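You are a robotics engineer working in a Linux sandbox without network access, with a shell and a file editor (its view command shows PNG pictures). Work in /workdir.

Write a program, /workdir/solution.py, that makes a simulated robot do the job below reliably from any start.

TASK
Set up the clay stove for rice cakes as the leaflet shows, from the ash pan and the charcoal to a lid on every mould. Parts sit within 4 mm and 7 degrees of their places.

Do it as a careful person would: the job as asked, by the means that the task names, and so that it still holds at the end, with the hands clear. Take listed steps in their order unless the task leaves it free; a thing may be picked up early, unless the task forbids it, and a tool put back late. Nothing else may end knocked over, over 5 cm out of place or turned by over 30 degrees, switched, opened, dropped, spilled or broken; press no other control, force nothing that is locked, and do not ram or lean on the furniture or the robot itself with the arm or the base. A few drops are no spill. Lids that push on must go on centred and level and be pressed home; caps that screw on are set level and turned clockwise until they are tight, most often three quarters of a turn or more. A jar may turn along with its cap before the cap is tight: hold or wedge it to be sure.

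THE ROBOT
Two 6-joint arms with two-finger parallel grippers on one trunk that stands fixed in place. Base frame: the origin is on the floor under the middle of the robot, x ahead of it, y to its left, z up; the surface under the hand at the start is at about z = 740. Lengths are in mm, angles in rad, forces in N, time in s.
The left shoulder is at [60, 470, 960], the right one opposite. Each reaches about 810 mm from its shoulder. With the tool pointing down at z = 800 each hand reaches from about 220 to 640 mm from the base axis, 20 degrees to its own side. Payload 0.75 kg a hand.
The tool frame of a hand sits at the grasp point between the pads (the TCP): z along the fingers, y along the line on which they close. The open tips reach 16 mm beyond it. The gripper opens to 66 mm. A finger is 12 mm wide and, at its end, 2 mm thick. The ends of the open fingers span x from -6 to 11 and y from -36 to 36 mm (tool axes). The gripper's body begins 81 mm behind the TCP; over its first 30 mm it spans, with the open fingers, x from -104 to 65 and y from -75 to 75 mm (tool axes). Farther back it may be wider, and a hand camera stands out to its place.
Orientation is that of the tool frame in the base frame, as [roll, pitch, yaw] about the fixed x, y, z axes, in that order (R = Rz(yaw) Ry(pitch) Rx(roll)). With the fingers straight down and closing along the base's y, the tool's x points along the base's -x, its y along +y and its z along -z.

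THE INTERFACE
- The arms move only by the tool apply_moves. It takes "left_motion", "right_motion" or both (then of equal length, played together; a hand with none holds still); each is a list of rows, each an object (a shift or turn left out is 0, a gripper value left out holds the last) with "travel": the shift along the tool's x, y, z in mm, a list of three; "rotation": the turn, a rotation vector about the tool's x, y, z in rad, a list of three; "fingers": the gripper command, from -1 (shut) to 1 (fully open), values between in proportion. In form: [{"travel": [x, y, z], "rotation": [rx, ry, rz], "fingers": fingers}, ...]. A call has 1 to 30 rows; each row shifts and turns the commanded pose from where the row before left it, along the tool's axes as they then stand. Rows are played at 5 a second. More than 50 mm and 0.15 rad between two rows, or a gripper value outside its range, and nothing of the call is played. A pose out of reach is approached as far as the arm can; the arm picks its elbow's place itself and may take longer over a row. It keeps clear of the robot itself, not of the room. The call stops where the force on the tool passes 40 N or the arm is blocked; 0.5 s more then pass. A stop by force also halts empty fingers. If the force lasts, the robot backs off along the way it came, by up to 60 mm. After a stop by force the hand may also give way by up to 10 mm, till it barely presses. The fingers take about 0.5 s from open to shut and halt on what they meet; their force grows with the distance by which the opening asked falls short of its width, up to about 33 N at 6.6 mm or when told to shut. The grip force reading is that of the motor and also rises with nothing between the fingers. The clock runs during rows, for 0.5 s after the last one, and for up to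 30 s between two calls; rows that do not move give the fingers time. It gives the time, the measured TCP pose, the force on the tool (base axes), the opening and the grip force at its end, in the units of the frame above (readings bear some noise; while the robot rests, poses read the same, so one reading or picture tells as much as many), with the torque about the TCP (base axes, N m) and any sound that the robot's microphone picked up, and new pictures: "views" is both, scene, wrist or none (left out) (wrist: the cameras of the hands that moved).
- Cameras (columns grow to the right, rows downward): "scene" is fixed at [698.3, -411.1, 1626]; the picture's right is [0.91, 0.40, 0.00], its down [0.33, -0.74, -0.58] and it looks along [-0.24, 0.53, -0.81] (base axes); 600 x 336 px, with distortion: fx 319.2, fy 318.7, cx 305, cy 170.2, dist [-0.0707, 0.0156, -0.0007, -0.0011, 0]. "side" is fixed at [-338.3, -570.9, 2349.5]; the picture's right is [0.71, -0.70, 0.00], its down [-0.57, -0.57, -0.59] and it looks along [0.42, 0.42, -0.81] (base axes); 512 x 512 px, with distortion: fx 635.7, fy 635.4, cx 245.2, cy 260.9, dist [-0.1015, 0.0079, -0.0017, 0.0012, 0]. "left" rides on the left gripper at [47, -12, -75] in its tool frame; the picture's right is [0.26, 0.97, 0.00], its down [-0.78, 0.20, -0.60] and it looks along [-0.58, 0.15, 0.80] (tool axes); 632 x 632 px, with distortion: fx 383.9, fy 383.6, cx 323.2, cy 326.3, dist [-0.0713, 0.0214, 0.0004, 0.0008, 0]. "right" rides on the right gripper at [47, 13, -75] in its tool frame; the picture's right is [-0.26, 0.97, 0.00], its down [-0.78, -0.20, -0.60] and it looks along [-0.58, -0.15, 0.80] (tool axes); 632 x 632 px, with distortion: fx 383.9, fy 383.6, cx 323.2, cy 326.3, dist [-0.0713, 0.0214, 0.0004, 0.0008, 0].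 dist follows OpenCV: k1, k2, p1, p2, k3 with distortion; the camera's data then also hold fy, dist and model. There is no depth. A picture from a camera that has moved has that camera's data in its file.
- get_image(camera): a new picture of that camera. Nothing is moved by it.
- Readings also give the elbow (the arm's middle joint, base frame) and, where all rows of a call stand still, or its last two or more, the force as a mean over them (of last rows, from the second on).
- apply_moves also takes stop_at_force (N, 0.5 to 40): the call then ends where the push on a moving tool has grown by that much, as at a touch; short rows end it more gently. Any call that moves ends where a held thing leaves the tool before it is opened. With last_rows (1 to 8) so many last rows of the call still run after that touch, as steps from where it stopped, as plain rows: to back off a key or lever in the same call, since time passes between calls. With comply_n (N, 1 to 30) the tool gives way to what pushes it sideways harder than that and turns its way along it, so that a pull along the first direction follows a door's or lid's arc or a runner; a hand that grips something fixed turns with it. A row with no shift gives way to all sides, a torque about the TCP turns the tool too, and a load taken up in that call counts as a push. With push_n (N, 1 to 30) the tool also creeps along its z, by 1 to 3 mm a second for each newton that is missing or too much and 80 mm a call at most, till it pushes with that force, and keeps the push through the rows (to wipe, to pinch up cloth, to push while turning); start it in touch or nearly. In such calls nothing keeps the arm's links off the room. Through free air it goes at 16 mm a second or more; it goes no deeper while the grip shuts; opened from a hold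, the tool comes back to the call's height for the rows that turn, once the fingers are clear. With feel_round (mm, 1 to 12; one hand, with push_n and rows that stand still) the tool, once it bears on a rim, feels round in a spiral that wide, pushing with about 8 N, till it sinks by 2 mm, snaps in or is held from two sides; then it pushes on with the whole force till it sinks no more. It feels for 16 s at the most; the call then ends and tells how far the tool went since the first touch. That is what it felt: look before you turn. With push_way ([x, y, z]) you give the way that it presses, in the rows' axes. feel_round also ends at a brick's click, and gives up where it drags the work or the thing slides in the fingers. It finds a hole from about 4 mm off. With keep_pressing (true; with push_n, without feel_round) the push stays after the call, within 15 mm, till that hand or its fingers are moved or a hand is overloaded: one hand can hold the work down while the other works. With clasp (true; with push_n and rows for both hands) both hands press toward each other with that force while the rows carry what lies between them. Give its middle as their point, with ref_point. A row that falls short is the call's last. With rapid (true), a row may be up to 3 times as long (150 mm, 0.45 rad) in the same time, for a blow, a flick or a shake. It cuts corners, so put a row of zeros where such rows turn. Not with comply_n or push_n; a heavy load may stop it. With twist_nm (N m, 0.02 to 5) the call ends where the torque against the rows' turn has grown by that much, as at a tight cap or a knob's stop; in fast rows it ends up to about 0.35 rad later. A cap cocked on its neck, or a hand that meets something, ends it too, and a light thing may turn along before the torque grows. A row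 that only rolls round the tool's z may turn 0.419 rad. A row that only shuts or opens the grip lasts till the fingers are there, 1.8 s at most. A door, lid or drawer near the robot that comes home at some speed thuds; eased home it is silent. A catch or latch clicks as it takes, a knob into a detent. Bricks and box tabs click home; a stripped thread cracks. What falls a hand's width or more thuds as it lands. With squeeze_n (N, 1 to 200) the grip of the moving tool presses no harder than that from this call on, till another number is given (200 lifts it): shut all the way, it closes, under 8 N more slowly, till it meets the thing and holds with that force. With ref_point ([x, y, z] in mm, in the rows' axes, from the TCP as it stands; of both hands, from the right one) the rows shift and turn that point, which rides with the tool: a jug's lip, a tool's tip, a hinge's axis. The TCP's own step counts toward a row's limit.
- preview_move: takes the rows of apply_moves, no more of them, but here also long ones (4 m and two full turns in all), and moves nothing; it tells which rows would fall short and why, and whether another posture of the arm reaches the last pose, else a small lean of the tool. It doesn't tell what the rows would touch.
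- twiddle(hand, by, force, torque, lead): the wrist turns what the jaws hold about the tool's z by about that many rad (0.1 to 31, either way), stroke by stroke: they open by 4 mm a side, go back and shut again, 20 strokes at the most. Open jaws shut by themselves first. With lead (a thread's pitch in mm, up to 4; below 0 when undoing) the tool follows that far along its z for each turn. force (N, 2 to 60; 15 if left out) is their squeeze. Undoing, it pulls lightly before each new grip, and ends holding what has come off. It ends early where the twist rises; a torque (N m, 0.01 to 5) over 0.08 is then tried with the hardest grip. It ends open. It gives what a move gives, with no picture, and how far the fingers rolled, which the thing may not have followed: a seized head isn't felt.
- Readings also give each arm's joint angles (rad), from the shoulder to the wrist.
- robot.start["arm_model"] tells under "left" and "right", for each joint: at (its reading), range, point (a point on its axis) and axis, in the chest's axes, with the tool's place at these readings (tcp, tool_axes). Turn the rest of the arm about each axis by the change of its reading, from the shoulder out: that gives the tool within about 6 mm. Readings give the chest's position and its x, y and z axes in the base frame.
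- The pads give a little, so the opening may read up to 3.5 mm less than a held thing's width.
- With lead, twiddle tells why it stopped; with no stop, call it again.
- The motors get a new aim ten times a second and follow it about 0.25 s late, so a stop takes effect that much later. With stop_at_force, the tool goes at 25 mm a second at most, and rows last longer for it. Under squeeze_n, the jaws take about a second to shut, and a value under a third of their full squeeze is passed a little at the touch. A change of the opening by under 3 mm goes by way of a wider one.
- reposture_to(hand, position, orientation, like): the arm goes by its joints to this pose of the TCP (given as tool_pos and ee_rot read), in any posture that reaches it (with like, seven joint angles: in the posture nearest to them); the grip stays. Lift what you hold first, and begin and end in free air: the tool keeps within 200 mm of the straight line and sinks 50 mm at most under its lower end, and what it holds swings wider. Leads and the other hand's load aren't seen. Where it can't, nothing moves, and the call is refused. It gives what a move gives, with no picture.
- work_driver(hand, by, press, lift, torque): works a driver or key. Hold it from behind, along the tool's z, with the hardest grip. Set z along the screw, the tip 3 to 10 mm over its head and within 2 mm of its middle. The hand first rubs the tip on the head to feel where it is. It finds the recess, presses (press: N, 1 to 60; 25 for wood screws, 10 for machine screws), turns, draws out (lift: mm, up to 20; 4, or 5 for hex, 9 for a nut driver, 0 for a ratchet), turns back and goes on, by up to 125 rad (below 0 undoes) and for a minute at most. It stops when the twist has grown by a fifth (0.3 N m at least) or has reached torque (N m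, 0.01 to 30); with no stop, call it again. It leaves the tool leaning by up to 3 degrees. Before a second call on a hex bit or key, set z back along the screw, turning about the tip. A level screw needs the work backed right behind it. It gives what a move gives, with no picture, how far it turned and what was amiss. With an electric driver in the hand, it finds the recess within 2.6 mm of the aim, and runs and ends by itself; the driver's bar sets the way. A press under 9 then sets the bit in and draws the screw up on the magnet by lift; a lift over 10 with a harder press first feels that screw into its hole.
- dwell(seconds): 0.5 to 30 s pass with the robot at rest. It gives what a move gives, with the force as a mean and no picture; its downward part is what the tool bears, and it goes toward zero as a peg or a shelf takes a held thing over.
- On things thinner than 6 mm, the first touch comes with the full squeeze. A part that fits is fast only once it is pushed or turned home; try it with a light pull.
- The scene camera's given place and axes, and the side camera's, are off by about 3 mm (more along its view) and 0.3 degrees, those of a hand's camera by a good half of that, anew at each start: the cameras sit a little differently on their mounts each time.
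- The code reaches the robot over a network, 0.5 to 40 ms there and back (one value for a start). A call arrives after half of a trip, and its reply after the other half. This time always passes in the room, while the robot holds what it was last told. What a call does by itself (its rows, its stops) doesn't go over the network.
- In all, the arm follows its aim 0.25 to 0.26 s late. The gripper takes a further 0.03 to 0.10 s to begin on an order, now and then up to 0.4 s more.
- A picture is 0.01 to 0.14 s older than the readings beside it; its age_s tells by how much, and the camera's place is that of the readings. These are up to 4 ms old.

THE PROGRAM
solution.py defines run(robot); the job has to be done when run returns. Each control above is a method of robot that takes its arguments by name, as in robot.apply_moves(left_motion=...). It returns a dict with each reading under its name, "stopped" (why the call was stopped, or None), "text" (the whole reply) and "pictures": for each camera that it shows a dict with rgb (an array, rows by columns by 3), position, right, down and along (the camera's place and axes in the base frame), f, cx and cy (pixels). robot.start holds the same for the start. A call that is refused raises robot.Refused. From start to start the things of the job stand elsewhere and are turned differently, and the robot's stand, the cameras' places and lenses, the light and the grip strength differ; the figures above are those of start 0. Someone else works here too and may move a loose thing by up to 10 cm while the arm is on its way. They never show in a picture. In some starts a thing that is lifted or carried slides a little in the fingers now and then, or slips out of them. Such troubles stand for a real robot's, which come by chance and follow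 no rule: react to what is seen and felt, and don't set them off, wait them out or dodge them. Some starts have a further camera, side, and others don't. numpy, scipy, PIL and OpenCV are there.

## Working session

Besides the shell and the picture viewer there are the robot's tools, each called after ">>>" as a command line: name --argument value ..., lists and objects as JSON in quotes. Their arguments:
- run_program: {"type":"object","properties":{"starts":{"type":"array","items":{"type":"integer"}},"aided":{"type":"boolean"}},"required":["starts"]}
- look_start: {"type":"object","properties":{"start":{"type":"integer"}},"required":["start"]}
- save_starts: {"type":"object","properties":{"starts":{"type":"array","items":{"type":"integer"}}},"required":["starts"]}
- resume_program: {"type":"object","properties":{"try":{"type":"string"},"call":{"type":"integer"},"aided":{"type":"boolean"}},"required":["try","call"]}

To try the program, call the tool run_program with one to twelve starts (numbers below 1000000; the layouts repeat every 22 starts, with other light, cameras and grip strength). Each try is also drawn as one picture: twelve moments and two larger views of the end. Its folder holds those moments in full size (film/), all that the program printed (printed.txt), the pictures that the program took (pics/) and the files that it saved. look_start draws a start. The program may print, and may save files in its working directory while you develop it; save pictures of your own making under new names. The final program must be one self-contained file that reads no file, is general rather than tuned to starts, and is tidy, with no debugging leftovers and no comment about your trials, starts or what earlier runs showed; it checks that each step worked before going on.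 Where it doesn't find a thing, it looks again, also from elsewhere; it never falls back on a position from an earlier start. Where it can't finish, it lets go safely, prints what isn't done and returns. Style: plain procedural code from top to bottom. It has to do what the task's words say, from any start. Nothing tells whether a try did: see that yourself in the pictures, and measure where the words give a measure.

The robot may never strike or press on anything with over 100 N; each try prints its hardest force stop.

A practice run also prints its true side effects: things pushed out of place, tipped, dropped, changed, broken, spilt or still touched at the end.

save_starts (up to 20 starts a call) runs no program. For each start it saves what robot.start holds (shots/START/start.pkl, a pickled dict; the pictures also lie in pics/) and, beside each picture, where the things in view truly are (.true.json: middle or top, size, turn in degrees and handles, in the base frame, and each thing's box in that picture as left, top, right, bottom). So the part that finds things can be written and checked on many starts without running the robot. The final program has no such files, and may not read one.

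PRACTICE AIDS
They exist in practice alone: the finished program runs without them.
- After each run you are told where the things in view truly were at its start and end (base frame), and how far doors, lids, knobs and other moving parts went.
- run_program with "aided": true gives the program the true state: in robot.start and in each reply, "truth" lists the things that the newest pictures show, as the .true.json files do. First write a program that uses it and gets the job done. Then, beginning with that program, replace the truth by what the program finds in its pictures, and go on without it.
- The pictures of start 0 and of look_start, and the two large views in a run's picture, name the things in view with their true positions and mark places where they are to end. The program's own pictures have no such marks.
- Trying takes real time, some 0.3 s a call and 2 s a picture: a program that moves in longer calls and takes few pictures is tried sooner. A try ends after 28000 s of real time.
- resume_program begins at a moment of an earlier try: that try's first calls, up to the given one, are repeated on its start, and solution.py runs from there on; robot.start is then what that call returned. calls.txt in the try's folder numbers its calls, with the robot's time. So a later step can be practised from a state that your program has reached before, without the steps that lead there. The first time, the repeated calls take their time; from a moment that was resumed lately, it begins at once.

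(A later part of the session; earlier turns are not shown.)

```bash
cd /workdir; ls; ls tmp | head -100; wc -l src/*.py; cat build.sh final.sh
```

```text
__pycache__
build.sh
final.sh
pics
runs
shots
solution.py
src
start0
tmp
M.pkl
a.txt
acc.py
b2.py
b3.py
base.py
basketcmp.py
bundle.py
calls.py
chk.py
col2.py
collect.py
colm.py
colm_033_start149.pkl
colm_033_start150.pkl
colm_033_start151.pkl
colm_033_start152.pkl
colm_036_start161.pkl
colm_036_start162.pkl
colm_036_start163.pkl
colm_036_start164.pkl
colr.py
colstat.pkl
colstat.py
crop.py
e1.py
e100.py
e101.py
e102.py
e110.py
e111.py
e112.py
e113.py
e120.py
e121.py
e122.py
e123.py
e2.py
e3.py
e4.py
e5.py
e70.py
e71.py
e80.py
e81.py
e82.py
e90.py
e91.py
ed.py
exp.py
exp_drop.py
exp_mode_d36.py
exp_mode_drops.py
exp_mode_lean.py
exp_mode_over.py
fake.py
fakeall.out
fakeall.sh
fakeall2.out
fakelib.py
feas.py
geo.py
groups.py
heldcmp.py
kin.py
lag.py
lag_test.py
lay.py
ld.py
lf.py
lm.py
m.png
m2.png
memmon.sh
mont.py
mv.py
off.py
ov
ov.py
ov_crops.py
over.pkl
panV.pkl
pane.py
pane2.py
pane3.py
pane4.py
panv
panv.py
panv0.out
panv1.out
plate_views.pkl
prof
prog.py
prog_r.py
prog_r0.py
prog_r1.py
pv.py
res.py
resume.pkl
rl.py
    48 src/dev.py
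    20 src/devlog.py
   349 src/p1_motion.py
   773 src/p2_vision.py
   262 src/p3_plan.py
   605 src/p4_work.py
   271 src/p5_main.py
  2328 total
#!/bin/sh
cd /workdir && cat src/p[0-9]*.py src/devlog.py src/dev.py > solution.py && python -c "import ast;ast.parse(open('solution.py').read())"
#!/bin/sh
cd /workdir && cat src/p[0-9]*.py | grep -v '^ *log(' > solution.py && python - <<'PY'
import ast, re
src = open('/workdir/solution.py').read()
tree = ast.parse(src)
names = [n.name for n in tree.body if isinstance(n, (ast.FunctionDef, ast.ClassDef))]
names += [t.id for n in tree.body if isinstance(n, ast.Assign) for x in n.targets for t in ast.walk(x) if isinstance(t, ast.Name)]
for n in names:
    if len(re.findall(r'\b' + n + r'\b', src)) < 2 and n != 'run': print('unused', n)
for f in [n for n in ast.walk(tree) if isinstance(n, ast.FunctionDef)]:
    stored = {n.id for n in ast.walk(f) if isinstance(n, ast.Name) and isinstance(n.ctx, ast.Store)} | {a.arg for a in f.args.args}
    loaded = {n.id for n in ast.walk(f) if isinstance(n, ast.Name) and isinstance(n.ctx, ast.Load)}
    for n in stored - loaded - {'_'}: print('unused local', f.name, n)
print('lines', src.count('\n'), 'longest', max(map(len, src.split('\n'))), 'log' , len(re.findall(r'\blog\(', src)), 'open', src.count('open('))
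PY
```

```bash
cd /workdir; cat src/p4_work.py
```

```text
# ---------------------------------------------------------------- going and looking

PARKED = {'left': frame((330, 620, 1040), hand_axes(20 * DEG, 0)), 'right': frame((310, -490, 1040), hand_axes(0, 0))}

# Places on the table to look at, with the hand's heading and tilt in degrees.
SURVEY = [('left', 340, 560, 10, -12), ('left', 480, 350, -70, -8), ('left', 340, 150, 10, -15),
          ('right', 400, -80, 100, -10), ('right', 400, -260, 10, -12), ('right', 620, -130, 30, 0),
          ('right', 340, 60, 30, -10), ('right', 470, -400, -50, -8), ('left', 620, 200, -30, 0),
          ('left', 520, 580, 0, -10), ('left', 380, 800, 70, -10)]


def move(job, arm, poses, **options):
    if not follow(job, arm, poses, **options):
        raise Trouble(f'the {arm.name} arm was stopped: {job.reply["stopped"] or "out of reach"}')


def settle(job, arm, pose, within, tries=4):
    """Corrects the tool's place until it is that close across, and twice that close in height."""
    for _ in range(tries):
        if norm(miss(arm, pose) * [1, 1, 0.5]) < within:
            break
        move(job, arm, [pose])


def park(job, arm):
    if not arm.parked:
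        move(job, arm, route(job, arm, PARKED[arm.name]))
        arm.parked = True


def go(job, arm, goal, **options):
    """Takes the tool to a pose in free air, with the other arm out of the way."""
    for each in job.arms:
        if each.adrift:
            anchor(job, each)
        if each is not arm:
            park(job, each)
    move(job, arm, route(job, arm, goal), **options)


def look_from(job, arm, pose, seek=False):
    go(job, arm, pose, picture=True, opening=None if arm.held else OPEN)
    return look(job, arm, seek)


def look_at(job, target, distance, **choices):
    """Looks at a place with the arm that does so more easily."""
    views = [(best_view(job, arm, target, distance, **choices), arm) for arm in job.arms]
    best = easiest((view[0] + 15 * arm.parked, view[1], arm) for view, arm in views if view)
    return best and look_from(job, best[2], best[1], seek=True)


def look_for(job, thing, distance, headings=ROUND):
    """Looks where a part should be. A pan in the stove shows only from the front."""
    if thing.kind == 'pan' and thing.base:
        headings = bearing(place(thing)[:3, 1]) + np.array([-25, 0, 25]) * DEG
        look_at(job, carried(place(thing), [0, -50, 20]), 0.8 * distance, headings=headings, tilts=(15, 25, 35))
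    else:
        look_at(job, spot(thing) + {'stove': 100, 'plate': 50}.get(thing.kind, 0) * UP, distance, headings=headings)


def survey(job, kinds):
    """Looks over the whole table, in up to three rounds, until the map has every part of these kinds."""
    for shift, turn in ((0, 0), (-45, 35), (45, -35)):
        for name, x, y, heading, tilt in SURVEY:
            if set(kinds) & set(lacking(job)):
                arm = job.arms[name == 'right']
                look_from(job, arm, view_pose(arm, [x, y + shift, TABLE], 400, (heading + turn) * DEG, tilt * DEG), seek=True)


def take_stock(job):
    """Seeks the parts that have gone missing: first near where they were, then all over the table."""
    if any(thing.misses for thing in job.things):
        for distance, headings in ((300, ROUND), (400, ROUND[3::6]), (240, ROUND[::6])):
            for thing in sorted(job.things, key=lambda thing: thing.kind != 'stove'):
                if thing.misses and thing.kind in lacking(job):
                    look_for(job, thing, distance, headings)
        survey(job, [thing.kind for thing in job.things if thing.misses])
    for thing in [thing for thing in job.things if thing.misses]:
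        if thing.kind == 'stove':
            raise Trouble('the stove was not found again')
        forget(job, thing)


# ---------------------------------------------------------------- taking and setting down

def holding(arm):
    return bool(arm.held) and max(arm.plan.width - 6, arm.plan.width / 2) < arm.opening < arm.plan.width + 5


def check_hold(arm):
    """Makes sure from the opening that the part is still in the fingers."""
    if not holding(arm):
        raise Trouble(f'the {arm.held.kind} slipped out of the fingers')
    log('  hold', arm)


def check_level(arm):
    """Makes sure that the held part has not swung so far that the hand would hit something on setting it level."""
    check_hold(arm)
    if lean_of(arm.plan.hold @ arm.grasp) > 11 * DEG:
        raise Trouble(f'the {arm.held.kind} has swung in the fingers')


def check_stove(job, *views):
    """Makes sure that the stove is not missing, and that it or a part on it showed in one of these views."""
    marks = [thing for thing in job.things if thing.kind == 'stove' or thing.seated]
    if stove_of(job).misses or (views and not any(thing.seen == view.time for thing in marks for view in views)):
        stove_of(job).misses += 1
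        raise Trouble('the stove is not where it was seen')


def carry(job, arm, poses, **options):
    """Moves the held part, and looks at it and at what lies ahead."""
    move(job, arm, poses, picture=True, **options)
    look(job, arm)
    check_hold(arm)


def cramped(arm, pose, kind, rings):
    """Whether the hand would touch something on taking or leaving that kind of part at this pose."""
    return room(arm, pose, joints_for(arm, pose), HANDLING[kind].opening, rings) + arm.daring < -4


def check_pick(job, plan, planned):
    """Makes sure from the last picture that the part can be taken as planned, and gives the tool's pose for that."""
    arm, thing = plan.arm, plan.thing
    view = look(job, arm)
    pose = pick_pose(thing, plan.hold, plan.heading)
    log('take', job, arm, plan)
    if thing.seen != view.time:
        thing.misses += 1
        raise Trouble(f'the {thing.kind} is not where it was seen')
    if norm(pose[:3, 3] - planned[:3, 3]) > 15:
        raise Trouble(f'the {thing.kind} has moved')
    if cramped(arm, pose, thing.kind, rings_round(job, thing, thing.base)):
        raise Trouble(f'something has come in the way of the {thing.kind}')
    return pose


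def lift_off(job, arm, pose):
    """Lifts the part that has been gripped at this pose. From under the stove's flaring wall it is first drawn out."""
    axis = spot(stove_of(job))[:2]
    hull = carried(pose @ arm.grasp, np.vstack(HULLS[arm.held.kind]))
    tucked = 130 - norm(hull[:, :2] - axis, axis=1).min()
    if tucked > 0 and norm(hull[:, :2].mean(0) - axis) > 135:
        pose = shifted(pose, tucked * way(bearing(hull[:, :2].mean(0) - axis)) + 4 * UP)
        move(job, arm, line(tool(arm), pose, 10), touching=True)
    carry(job, arm, line(tool(arm), shifted(pose, 35 * UP), 14))


def sink(job, arm, poses):
    """Lowers the fingers round a part and tells whether they got down. Friction yields to one more push, a part does not."""
    move(job, arm, poses, touching=True)
    short = miss(arm, poses[-1])[2]
    log('  sink %.1f' % short)
    if short > 4:
        move(job, arm, [shifted(poses[-1], -min(short, 7) * UP)], touching=True)
        log('  sink again %.1f' % miss(arm, poses[-1])[2])
    return miss(arm, poses[-1])[2] < 4


def take(job, plan):
    """Looks at the part from close by, takes it and lifts it."""
    arm, thing, how = plan.arm, plan.thing, HANDLING[plan.thing.kind]
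    pose = pick_pose(thing, plan.hold, plan.heading)
    go(job, arm, within_reach(arm, backed_off(pose, how.distance)), picture=True, opening=OPEN)
    pose = check_pick(job, plan, pose)
    if how.distance > 70:
        move(job, arm, line(tool(arm), backed_off(pose, 50), 30), picture=True)
        pose = check_pick(job, plan, pose)
    above = backed_off(pose, 22)
    move(job, arm, line(tool(arm), above, 30), opening=how.opening)
    settle(job, arm, above, 2.0)
    if not sink(job, arm, line(above, pose, 12)):
        loosen(job, thing, 8, 5 * DEG)
        raise Trouble(f'the fingers landed on the {thing.kind}')
    settle(job, arm, pose, 1.6, 2)
    taken_at = tool(arm)
    grip(job, arm, 0)
    if not max(plan.width - 5, plan.width / 2) < arm.opening < plan.width + 3:
        loosen(job, thing, 8, 5 * DEG)
        raise Trouble(f'the fingers missed the {thing.kind}')
    arm.grasp = inv(taken_at) @ pose @ inv(plan.hold)
    arm.grasp[1, 3] = inv(plan.hold)[1, 3]
    arm.held, arm.plan, arm.mishaps = thing, plan, 0
    forget(job, thing)
    if not (thing.kind == 'pan' and thing.base):
        lift_off(job, arm, pose)


def let_go(job, arm, base=None):
    """Opens the fingers and puts the part on the map where it was."""
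    kind, pose = arm.held.kind, tool(arm) @ arm.grasp
    arm.held = None
    grip(job, arm, min(arm.plan.width + 12, OPEN))
    if base:
        return remember(job, kind, inv(place(base)) @ pose, [2.5] * 3 + [2 / RADIUS[kind]] * 3, base, 1)
    return remember(job, kind, on_table(pose), ON_TABLE * [3, 3, 1, 1, 1, 0.05], None, 1)


def step_back(job, arm, distance):
    """Draws the open hand off what it has set down, and looks at it."""
    start = tool(arm)
    clear = shifted(start, 16 * UP)
    move(job, arm, line(start, clear, 12), touching=True)
    move(job, arm, line(clear, within_reach(arm, backed_off(clear, distance - 16)), 30), picture=True, opening=OPEN)
    return look(job, arm)


def set_aside(job, arm, target, turn):
    """Sets the held part down on the table."""
    kind = arm.held.kind

    def pose_at(height):
        return shifted(upright(target, turn) @ inv(arm.grasp), height * UP)

    if norm(miss(arm, pose_at(0))) > 45:
        look_from(job, arm, within_reach(arm, pose_at(35)))
        check_hold(arm)
        if cramped(arm, pose_at(0), kind, rings_besides(job)):
            raise Trouble(f'the hand has no room to set the {kind} down')
    move(job, arm, line(tool(arm), pose_at(0), 10), touching=True)
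    let_go(job, arm)
    step_back(job, arm, HANDLING[kind].distance)


def shift_part(job, plan):
    take(job, plan)
    set_aside(job, plan.arm, plan.target, plan.turn)


def set_in(job, plan, seat):
    """Carries the held part over its seat, looks at both, and lowers it in without pressing on what is below."""
    arm, entry = plan.arm, seat.entry

    def pose_at(height):
        return shifted(upright(aim_at(job, seat), plan.turn) @ inv(arm.grasp), height * UP)

    first = look_from(job, arm, within_reach(arm, pose_at(max(entry + 25, LEVEL['plate'] - LEVEL[seat.kind] + 20))))
    check_level(arm)
    check_stove(job)
    carry(job, arm, line(tool(arm), pose_at(entry), 14))
    check_stove(job, first, arm.view)
    settle(job, arm, pose_at(entry), 1.2)
    move(job, arm, line(pose_at(entry), pose_at(4), 7))
    tips_gap = gaps(carried(pose_at(0), finger_points(OPEN)), solids_of(parts(job, 'plate'))).min()
    last = pose_at(np.clip(1.5 - tips_gap, 0.5, 3))
    for _ in range(3):
        settle(job, arm, pose_at(4), 0.8, 3)
        move(job, arm, [last], touching=True)
        log('  down', np.round(miss(arm, pose_at(0)), 1), 'tips %.1f' % tips_gap)
        if norm(miss(arm, last)[:2]) < 1:
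            break
    thing = let_go(job, arm, stove_of(job))
    step_back(job, arm, HANDLING[seat.kind].distance)
    return thing


def note_fall(job, arm):
    """Puts a part that has left the fingers on the map below the hand, to be sought there."""
    kind, stove, pose = sort_of(arm.held.kind), stove_of(job), upright(tool(arm) @ arm.grasp)
    on_stove = inv(stove.pose) @ pose
    if norm(on_stove[:2, 3]) < (182 if kind == 'pan' else 120):
        on_stove[2, 3] = LEVEL.get(kind, 5)
        fallen = remember(job, kind, on_stove, [6, 6, 5, 0.1, 0.1, 0.1], stove)
    else:
        fallen = remember(job, kind, on_table(pose), (ON_ANOTHER if may_lean(job, kind, pose) else ON_TABLE) * [8, 8, 1, 1, 1, 0.1])
    fallen.misses, arm.held = 1, None


def put_down(job, arm):
    """Sets the held part down on the table: where it is if it hangs low and clear, or else on the nearest free spot."""
    pose, kind, rings = tool(arm) @ arm.grasp, arm.held.kind, rings_besides(job)
    clear = gaps(carried(on_table(pose), np.vstack(HULLS[kind])), rings).min() > 3
    arm.mishaps += 1
    if arm.mishaps == 1 and pose[2, 3] < TABLE + 40 and clear and not cramped(arm, on_table(pose) @ inv(arm.grasp), kind, rings):
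        return set_aside(job, arm, on_table(pose), 0)
    lift_clear(job, arm)
    spots = free_spots(job, kind, lambda point: norm(point - pose[:3, 3]))[:40]
    drops = [(best_drop(job, arm, kind, inv(arm.grasp), target), target) for target in spots]
    best = easiest((drop[0] + 0.3 * norm((target - pose)[:3, 3]), target, drop[1]) for drop, target in drops if drop)
    if not best:
        raise Trouble(f'there is no room to put the {kind} down')
    set_aside(job, arm, best[1], best[2])


def lift_clear(job, arm):
    if tool(arm)[2, 3] < TABLE + 220:
        follow(job, arm, line(tool(arm), within_reach(arm, backed_off(tool(arm), 45)), 15), touching=True)


def recover(job):
    """After a trouble, empties both hands and lifts them clear."""
    for arm in sorted(job.arms, key=lambda arm: bool(arm.held)):
        if not arm.parked:
            arm.failed_at.append(tool(arm))
        if arm.held and not holding(arm):
            note_fall(job, arm)
        if not arm.held:
            grip(job, arm, max(arm.opening + 8, 30) if arm.opening < 58 else OPEN)
            lift_clear(job, arm)
        elif arm.held.kind == 'pan' and in_doorway(job, arm):
            leave_pan(job, arm)
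        else:
            put_down(job, arm)


# ---------------------------------------------------------------- the stove and the ash pan

# The doorway is only 3 mm wider than the pan. So the pan goes in askew, one corner first, is laid
# against that corner's jamb and only then straightened. Each row gives, for the pan's nose: the
# distance from home, the height over the sill, the shift to the side and the skew in degrees.
PAN_WAY = np.array([(140, 45, -2.5, 13), (128, 16, -2.5, 13), (128, -3, -2.5, 13),
                    (126, 2.3, -2.5, 13), (122.5, 2.3, -2.5, 13), (119.5, 2.3, -2.5, 13),
                    (116, 2.3, -2.5, 13), (112, 1.8, -2.5, 13), (108.5, 1, -1.5, 13), (106, 0.5, 1.5, 13), (104, 0, 4, 13),
                    (101.5, 0, 4.5, 10), (99, 0, 5, 7), (96, 0, 5, 4.5), (92, 0, 4, 2), (87, 0, 2, 0),
                    (60, 0, 0, 0), (30, 0, 0, 0), (0, 0, 0, 0)])
PAN_DOWN, PAN_AIM, PAN_CORNER, PAN_STRAIGHTEN = PAN_WAY[:3], PAN_WAY[3:6], PAN_WAY[6:11], PAN_WAY[11:16]

# Changes to that way for second tries.
PAN_RETRIES = np.array([(0, 0, 0, 0), (0, -1.5, 0, 0), (0, 1.5, 0, 0), (0, 0, 2.5, 0), (0, 0, -2.5, 0), (0, -3, 0, 0), (0, 3, 0, 0)])

# Dragged by its rim, the stove turns about a point this far beyond its middle, and trails the hand.
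DRAG_PIVOT, DRAG_LAG = 75.0, 3 * DEG


def find_doorway(job):
    """The notches give the stove's turn but for half a round. A look at its wall settles that."""
    for distance in (270, 320, 230):
        stove, options = stove_of(job), []
        for flip in (0, np.pi):
            pose = upright(stove.pose, flip)
            headings = bearing(pose[:3, 1]) + np.array([-40, -20, 0, 20, 40]) * DEG
            for arm in job.arms:
                view = best_view(job, arm, carried(pose, [0, -110, 35]), distance, headings, (15, 25))
                options += [(view[0], view[1], arm, flip)] if view else []
        if not options:
            continue
        _, pose, arm, flip = easiest(options)
        view = look_from(job, arm, pose)
        pose = inv(camera(arm)) @ upright(stove.pose, flip)
        score = match(view, np.r_[JAMBS, LINTEL], pose)
        log('door', flip, round(score, 2))
        if stove.seen == view.time and in_sight(view, JAMBS, pose).mean() > 0.7 and not 0.25 < score < 0.4:
            if (score > 0.3) == bool(flip):
                turn_on_map(job, stove, np.pi)
            return
    raise Trouble("the stove's opening was not found")


def pan_drawn(out, rise=0, side=0, skew=0):
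    """The pan's pose from its home, for a row of its way. Its handle goes up as it comes out."""
    dip = 2 * DEG * np.clip((out - 15) / 50, 0, 1)
    return frame(PAN_NOSE + [side, -out, rise], rot_z(skew * DEG) @ rot_x(-dip)) @ frame(-PAN_NOSE)


def pan_way(job, arm, kind, hold, target, *ignored):
    """The effort of sliding the pan home along its own axis, or None. A nearly straight wrist steers badly."""
    poses = [target @ pan_drawn(*row) for row in PAN_WAY[[0, 2, 10, 15, 16, 18]]]
    swept = np.vstack([carried(pose, np.vstack(HULLS[kind])) for pose in poses])
    if gaps(swept, rings_besides(job, stove_of(job), *ignored)).min() < 0:
        return None
    straight = 150 * max(0.45 - joints_for(arm, poses[1] @ hold, 1)[4], 0)
    return easiest([(straight + effort(arm, [pose @ hold for pose in poses[:2] + poses[3::2]], 24, rings_besides(job, *ignored)), 0.0)])


def pans_lane(stove_pose):
    """Points that the pan and the hand pass on their way into the stove."""
    hand = carried(pinch(*HANDLING['pan'].holds[0][:2], 28 * DEG), np.vstack([HAND_BODY, finger_points(24)]))
    points = np.vstack(HULLS['pan'] + [hand])
    return np.vstack([carried(stove_pose @ PAN_HOME @ pan_drawn(*row), points) for row in PAN_WAY[[2, 10, 15, 16, 17]]])


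def in_pans_way(job, stove_pose):
    lane = pans_lane(stove_pose)
    return [thing for thing in job.things if thing.kind not in ('stove', 'pan') and gaps(lane, solids_of([thing])).min() < 12]


def turn_wanted(job):
    """The turn of the stove after which the pan can be slid in with room to spare, best the way of the last turn."""
    stove, pan = stove_of(job), parts(job, 'pan')[0]
    arm, turns = nearer_arm(job, place(pan)), np.arange(-180, 180, 5) * DEG
    efforts = np.full(len(turns), np.inf)
    for i, turn in enumerate(turns):
        pose = upright(stove.pose, turn)
        crowd, lane = in_pans_way(job, pose), pans_lane(pose)
        clearing = sum(10 + 0.3 * max(RADIUS[thing.kind] - norm(lane - spot(thing), axis=1).min(), 0) for thing in crowd)
        for tilt in TILTS[3:5]:
            found = pan_way(job, arm, 'pan', pinch(*HANDLING['pan'].holds[0][:2], tilt), pose @ PAN_HOME, pan, *crowd)
            efforts[i] = min(efforts[i], found[0] + tilt / DEG + clearing) if found else efforts[i]
    options = [(efforts[len(turns) // 2] - 15, 0.0)]
    for spread in (0, 1, 2):
        worst = np.max([np.roll(efforts, step) for step in range(-spread, spread + 1)], 0)
        options += zip(worst + 20 * (2 - spread) + (0.15 + 0.5 * (turns * job.last_turn < 0)) * np.abs(turns) / DEG, turns)
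    if not easiest(options):
        raise Trouble('there is no room to slide the pan in')
    log('turn wanted', np.round(np.array(easiest(options)) / [1, DEG]), 'now', np.round(options[0][0] + 15), 'door', round(bearing(-stove.pose[:3, 1]) / DEG))
    return easiest(options)[1]


def crampedness(job, shift):
    """How hard the small parts round the stove are to fetch, were the stove shifted so and full of lids."""
    stove = stove_of(job)
    pose = shifted(stove.pose, shift)
    total = 2 * max(norm(pose[:3, 3] - job.stove_home) - 42, 0) + 3 * max(135 - gaps(pose[None, :3, 3] + 5 * UP, rings_besides(job, stove))[0], 0)
    for thing in parts(job, 'mould') + parts(job, 'lid'):
        if norm(spot(thing) - job.stove_home) < (340 if spot(thing)[0] > job.stove_home[0] + 60 else 240):
            alone = Record(arms=job.arms, things=[imagined('stove', pose), imagined('all lids', pose)])
            total += min([cost for cost, _ in islice(ways_to_take(alone, thing, TILTS[::2], True), 4)] + [200])
    return total


def stove_goal(job):
    """The spot, within 4 cm of where the stove stands, at which it is least in the way."""
    shifts = [np.zeros(3)] + [length * way(angle * DEG) for length in (20, 38) for angle in (90, 135, 180)]
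    return spot(stove_of(job)) + min(shifts, key=lambda shift: crampedness(job, shift) + 0.3 * norm(shift))


def rim_places(job):
    """The directions from the stove's middle in which its rim can be pinched, clear of the notches."""
    return [stove_of(job).pose[:3, :3] @ way(angle) for angle in ROUND if abs(np.sin(angle)) > 0.3]


def turning_strokes(job, by):
    """The strokes that turn the stove by an angle, each with a cost for where it takes the stove."""
    stove, strokes = stove_of(job), []
    for out in rim_places(job):
        steps = [spun(np.eye(4), spot(stove) - DRAG_PIVOT * out, by * share) for share in eased(int(abs(by) / (3.5 * DEG)) + 2)]
        after = carried(steps[-1], spot(stove))
        astray = norm(after - job.stove_goal) + max(after[0] - job.stove_home[0] - 15, 0)
        strokes.append((astray + 2 * max(150 - gaps(after[None] + 5 * UP, rings_besides(job, stove))[0], 0), out, steps))
    return strokes


def pulling_strokes(job, shift):
    """The strokes that shift the stove, best by the rim that leads."""
    steps = [frame(shift * (1 + 4 / norm(shift)) * share) for share in eased(int(norm(shift) / 8) + 2)]
    return [(100 * norm(out - shift / norm(shift)), out, steps) for out in rim_places(job) if abs(out @ shift) > 0.8 * norm(shift)]


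def drag_stove(job, strokes, insist=False):
    """Pinches the stove's rim and drags it by the easiest of these strokes. To insist is to add what the soft arm gave."""
    stove, options = stove_of(job), []
    rings = rings_besides(job, stove)
    for cost, out, steps in strokes:
        for arm in job.arms:
            for side in (-1, 1):
                for tilt in (0, 15 * DEG):
                    start = pinch(spot(stove) + 120 * out + 118 * UP, bearing(out) + side * np.pi / 2, tilt)
                    poses = [backed_off(start, 50), start, steps[len(steps) // 2] @ start, steps[-1] @ start]
                    options.append((cost + effort(arm, poses, 36, rings) + 15 * arm.parked + tilt / DEG, arm, inv(stove.pose) @ start, steps))
    if not easiest(options):
        raise Trouble("the stove's rim is out of reach")
    _, arm, hold, steps = easiest(options)
    before = stove.pose
    check_stove(job, look_from(job, arm, within_reach(arm, backed_off(stove.pose @ hold, 110))))
    stove = stove_of(job)
    if norm(spot(stove) - before[:3, 3]) > 15:
        raise Trouble('the stove has moved')
    start = stove.pose @ hold
    move(job, arm, line(tool(arm), backed_off(start, 16), 30), opening=36)
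    settle(job, arm, backed_off(start, 16), 2.0)
    move(job, arm, line(tool(arm), start, 8), touching=True)
    grip(job, arm, 0)
    stove.misses = 1
    if not 7 < arm.opening < 30:
        raise Trouble("the fingers missed the stove's rim")
    start = tool(arm)
    end = steps[-1] @ start
    if follow(job, arm, [step @ start for step in steps], touching=True) and insist:
        follow(job, arm, line(end, shifted(end, -miss(arm, end) * [1, 1, 0]), 8), touching=True)
    stove.pose = on_table(tool(arm) @ inv(start) @ stove.pose)
    loosen(job, stove, 10, 6 * DEG)
    play(job, arm, [resting_command(arm)])
    grip(job, arm, 40)
    move(job, arm, line(tool(arm), within_reach(arm, shifted(tool(arm), 50 * UP)), 20))
    take_stock(job)
    log('drag', np.round(step_of(steps[-1])[5] / DEG), 'turned', np.round(step_of(stove_of(job).pose @ inv(before))[5] / DEG, 1), 'shift', np.round((stove_of(job).pose - before)[:2, 3]), 'planned', np.round((steps[-1] @ before - before)[:2, 3]), 'from home', np.round(spot(stove_of(job)) - job.stove_home)[:2], 'goal', np.round(job.stove_goal - job.stove_home)[:2])


def make_way_for_pan(job):
    """Turns the stove's opening toward free table, pulls it out of the arms' way, and clears its opening."""
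    for _ in range(10):
        turn, shift = turn_wanted(job), (job.stove_goal - spot(stove_of(job))) * [1, 1, 0]
        if turn:
            job.last_turn = turn
            drag_stove(job, turning_strokes(job, turn / np.ceil(abs(turn) / (36 * DEG)) + DRAG_LAG * np.sign(turn)))
        elif job.pulls < 3 and norm(shift) > 10 and crampedness(job, np.zeros(3)) > crampedness(job, shift) + 15:
            job.pulls += 1
            drag_stove(job, pulling_strokes(job, shift), insist=True)
        else:
            break
    lane = pans_lane(stove_of(job).pose)
    for thing in in_pans_way(job, stove_of(job).pose):
        best = plan_clearing(job, thing, lambda pose: gaps(lane, solids_of([imagined(thing.kind, pose)])).min() > 18)
        if best:
            shift_part(job, best[1])


def doubt_stove(job):
    """Marks the stove to be measured afresh by its notches, as it may have been pushed round."""
    loosen(job, stove_of(job), 4, 5 * DEG)
    stove_of(job).misses = 1


def check_doorway(job, plan):
    """Looks from where the hand will hold the pan, and makes sure that the jambs are where the map has them."""
    check_stove(job, look_from(job, plan.arm, plan.target @ pan_drawn(*PAN_WAY[0]) @ plan.hold))
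    log('rehearse', job, plan.arm)
    stove = stove_of(job)
    jambs = stove.found.on_edge[np.isin(stove.found.edges[:, 0], JAMBS[:, 0])]
    if jambs.sum() < 0.55 * len(jambs):
        doubt_stove(job)
        take_stock(job)
        find_doorway(job)
        raise Trouble("the stove's opening is not where it was seen")
    if norm(carried(stove.pose, PAN_HOME[:3, 3]) - plan.target[:3, 3]) > 15:
        raise Trouble('the stove has moved')


def pan_nose(job, arm):
    """Where the nose of the held pan is: its distance from home, its height over the sill and its shift to the side."""
    side, along, rise = carried(inv(upright(stove_of(job).pose) @ PAN_HOME) @ tool(arm) @ arm.grasp, PAN_NOSE) - PAN_NOSE
    return np.array([-along, rise, side])


def in_doorway(job, arm):
    out, rise, side = pan_nose(job, arm)
    return out < 120 and abs(rise) < 15 and abs(side) < 30


def leave_pan(job, arm):
    """Lets go of the pan in the stove and draws the hand back."""
    thing = let_go(job, arm, stove_of(job))
    doubt_stove(job)
    thing.misses = 1
    out = shifted(tool(arm), -45 * tool(arm)[:3, 2])
    move(job, arm, line(tool(arm), out, 15), touching=True)
    move(job, arm, line(out, backed_off(out, 50), 30), opening=OPEN)
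    return thing


def stove_gave_way(job, arm):
    """How far the hand's last picture shows the stove pushed back from where the map has it."""
    view, stove = take_view(job, arm), stove_of(job)
    edges = visible_edges(job, view, stove, stove.pose)[0]
    edges = edges[edges[:, 2] > 34]
    if len(edges) < 16:
        return 0.0
    return fit(view, edges, inv(camera(arm)) @ stove.pose, np.diag([3, 20, 5, 0.01, 0.01, 0.01]) ** 2, 14).step[1]


def enter_doorway(job, arm, pose_at, offset):
    """Aims the pan at the doorway by sight and feeds its nose in. Tells whether it went in."""
    carry(job, arm, line(tool(arm), pose_at(PAN_DOWN[2]), 10))
    for _ in range(3):
        for i, row in enumerate(PAN_AIM + offset):
            (carry if i else move)(job, arm, [pose_at(row)])
            log('  nose', np.round(pan_nose(job, arm), 1))
        if (np.abs(pan_nose(job, arm) - row[:3]) < [5, 1.3, 2.5]).all():
            break
    check_stove(job)
    for rows, slack in ((PAN_CORNER, 6.5), (PAN_STRAIGHTEN, 7)):
        move(job, arm, [pose_at(row) for row in rows + offset], touching=True)
        log('  in', offset, np.round(pan_nose(job, arm), 1), job.reply[arm.name + '_force'])
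        if pan_nose(job, arm)[0] > rows[-1, 0] + slack:
            loosen(job, stove_of(job), 3, 0.5 * DEG)
            return False
    return True


def slide_in(job, plan, seat):
    """Brings the held pan to the doorway and slides it home. Where it is held up, it draws back and aims once more."""
    arm = plan.arm

    def pose_at(row):
        return seat_pose(job, seat) @ pan_drawn(*row) @ inv(arm.grasp)

    def draw_back():
        if in_doorway(job, arm):
            by = (pan_nose(job, arm)[0] - PAN_DOWN[-1, 0]) * seat_pose(job, seat)[:3, 1]
            move(job, arm, line(tool(arm), shifted(tool(arm), by), 10), touching=True)

    if not plan.thing.base:
        look_from(job, arm, pose_at(PAN_DOWN[0]))
        check_level(arm)
        check_stove(job)
        move(job, arm, line(tool(arm), pose_at(PAN_DOWN[1]), 14))
    if pan_nose(job, arm)[0] > 95:
        for offset in (0, PAN_RETRIES[job.refusals % len(PAN_RETRIES)]):
            draw_back()
            if enter_doorway(job, arm, pose_at, offset):
                break
        else:
            draw_back()
            doubt_stove(job)
            job.refusals += 1
            raise Trouble('the pan did not go into the opening')
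    start = pan_nose(job, arm)[0]
    move(job, arm, [pose_at([start - (start + 5) * share]) for share in eased(int(start / 12) + 2)], touching=True)
    log('  home', np.round(pan_nose(job, arm), 1), job.reply[arm.name + '_force'])
    return leave_pan(job, arm)
```

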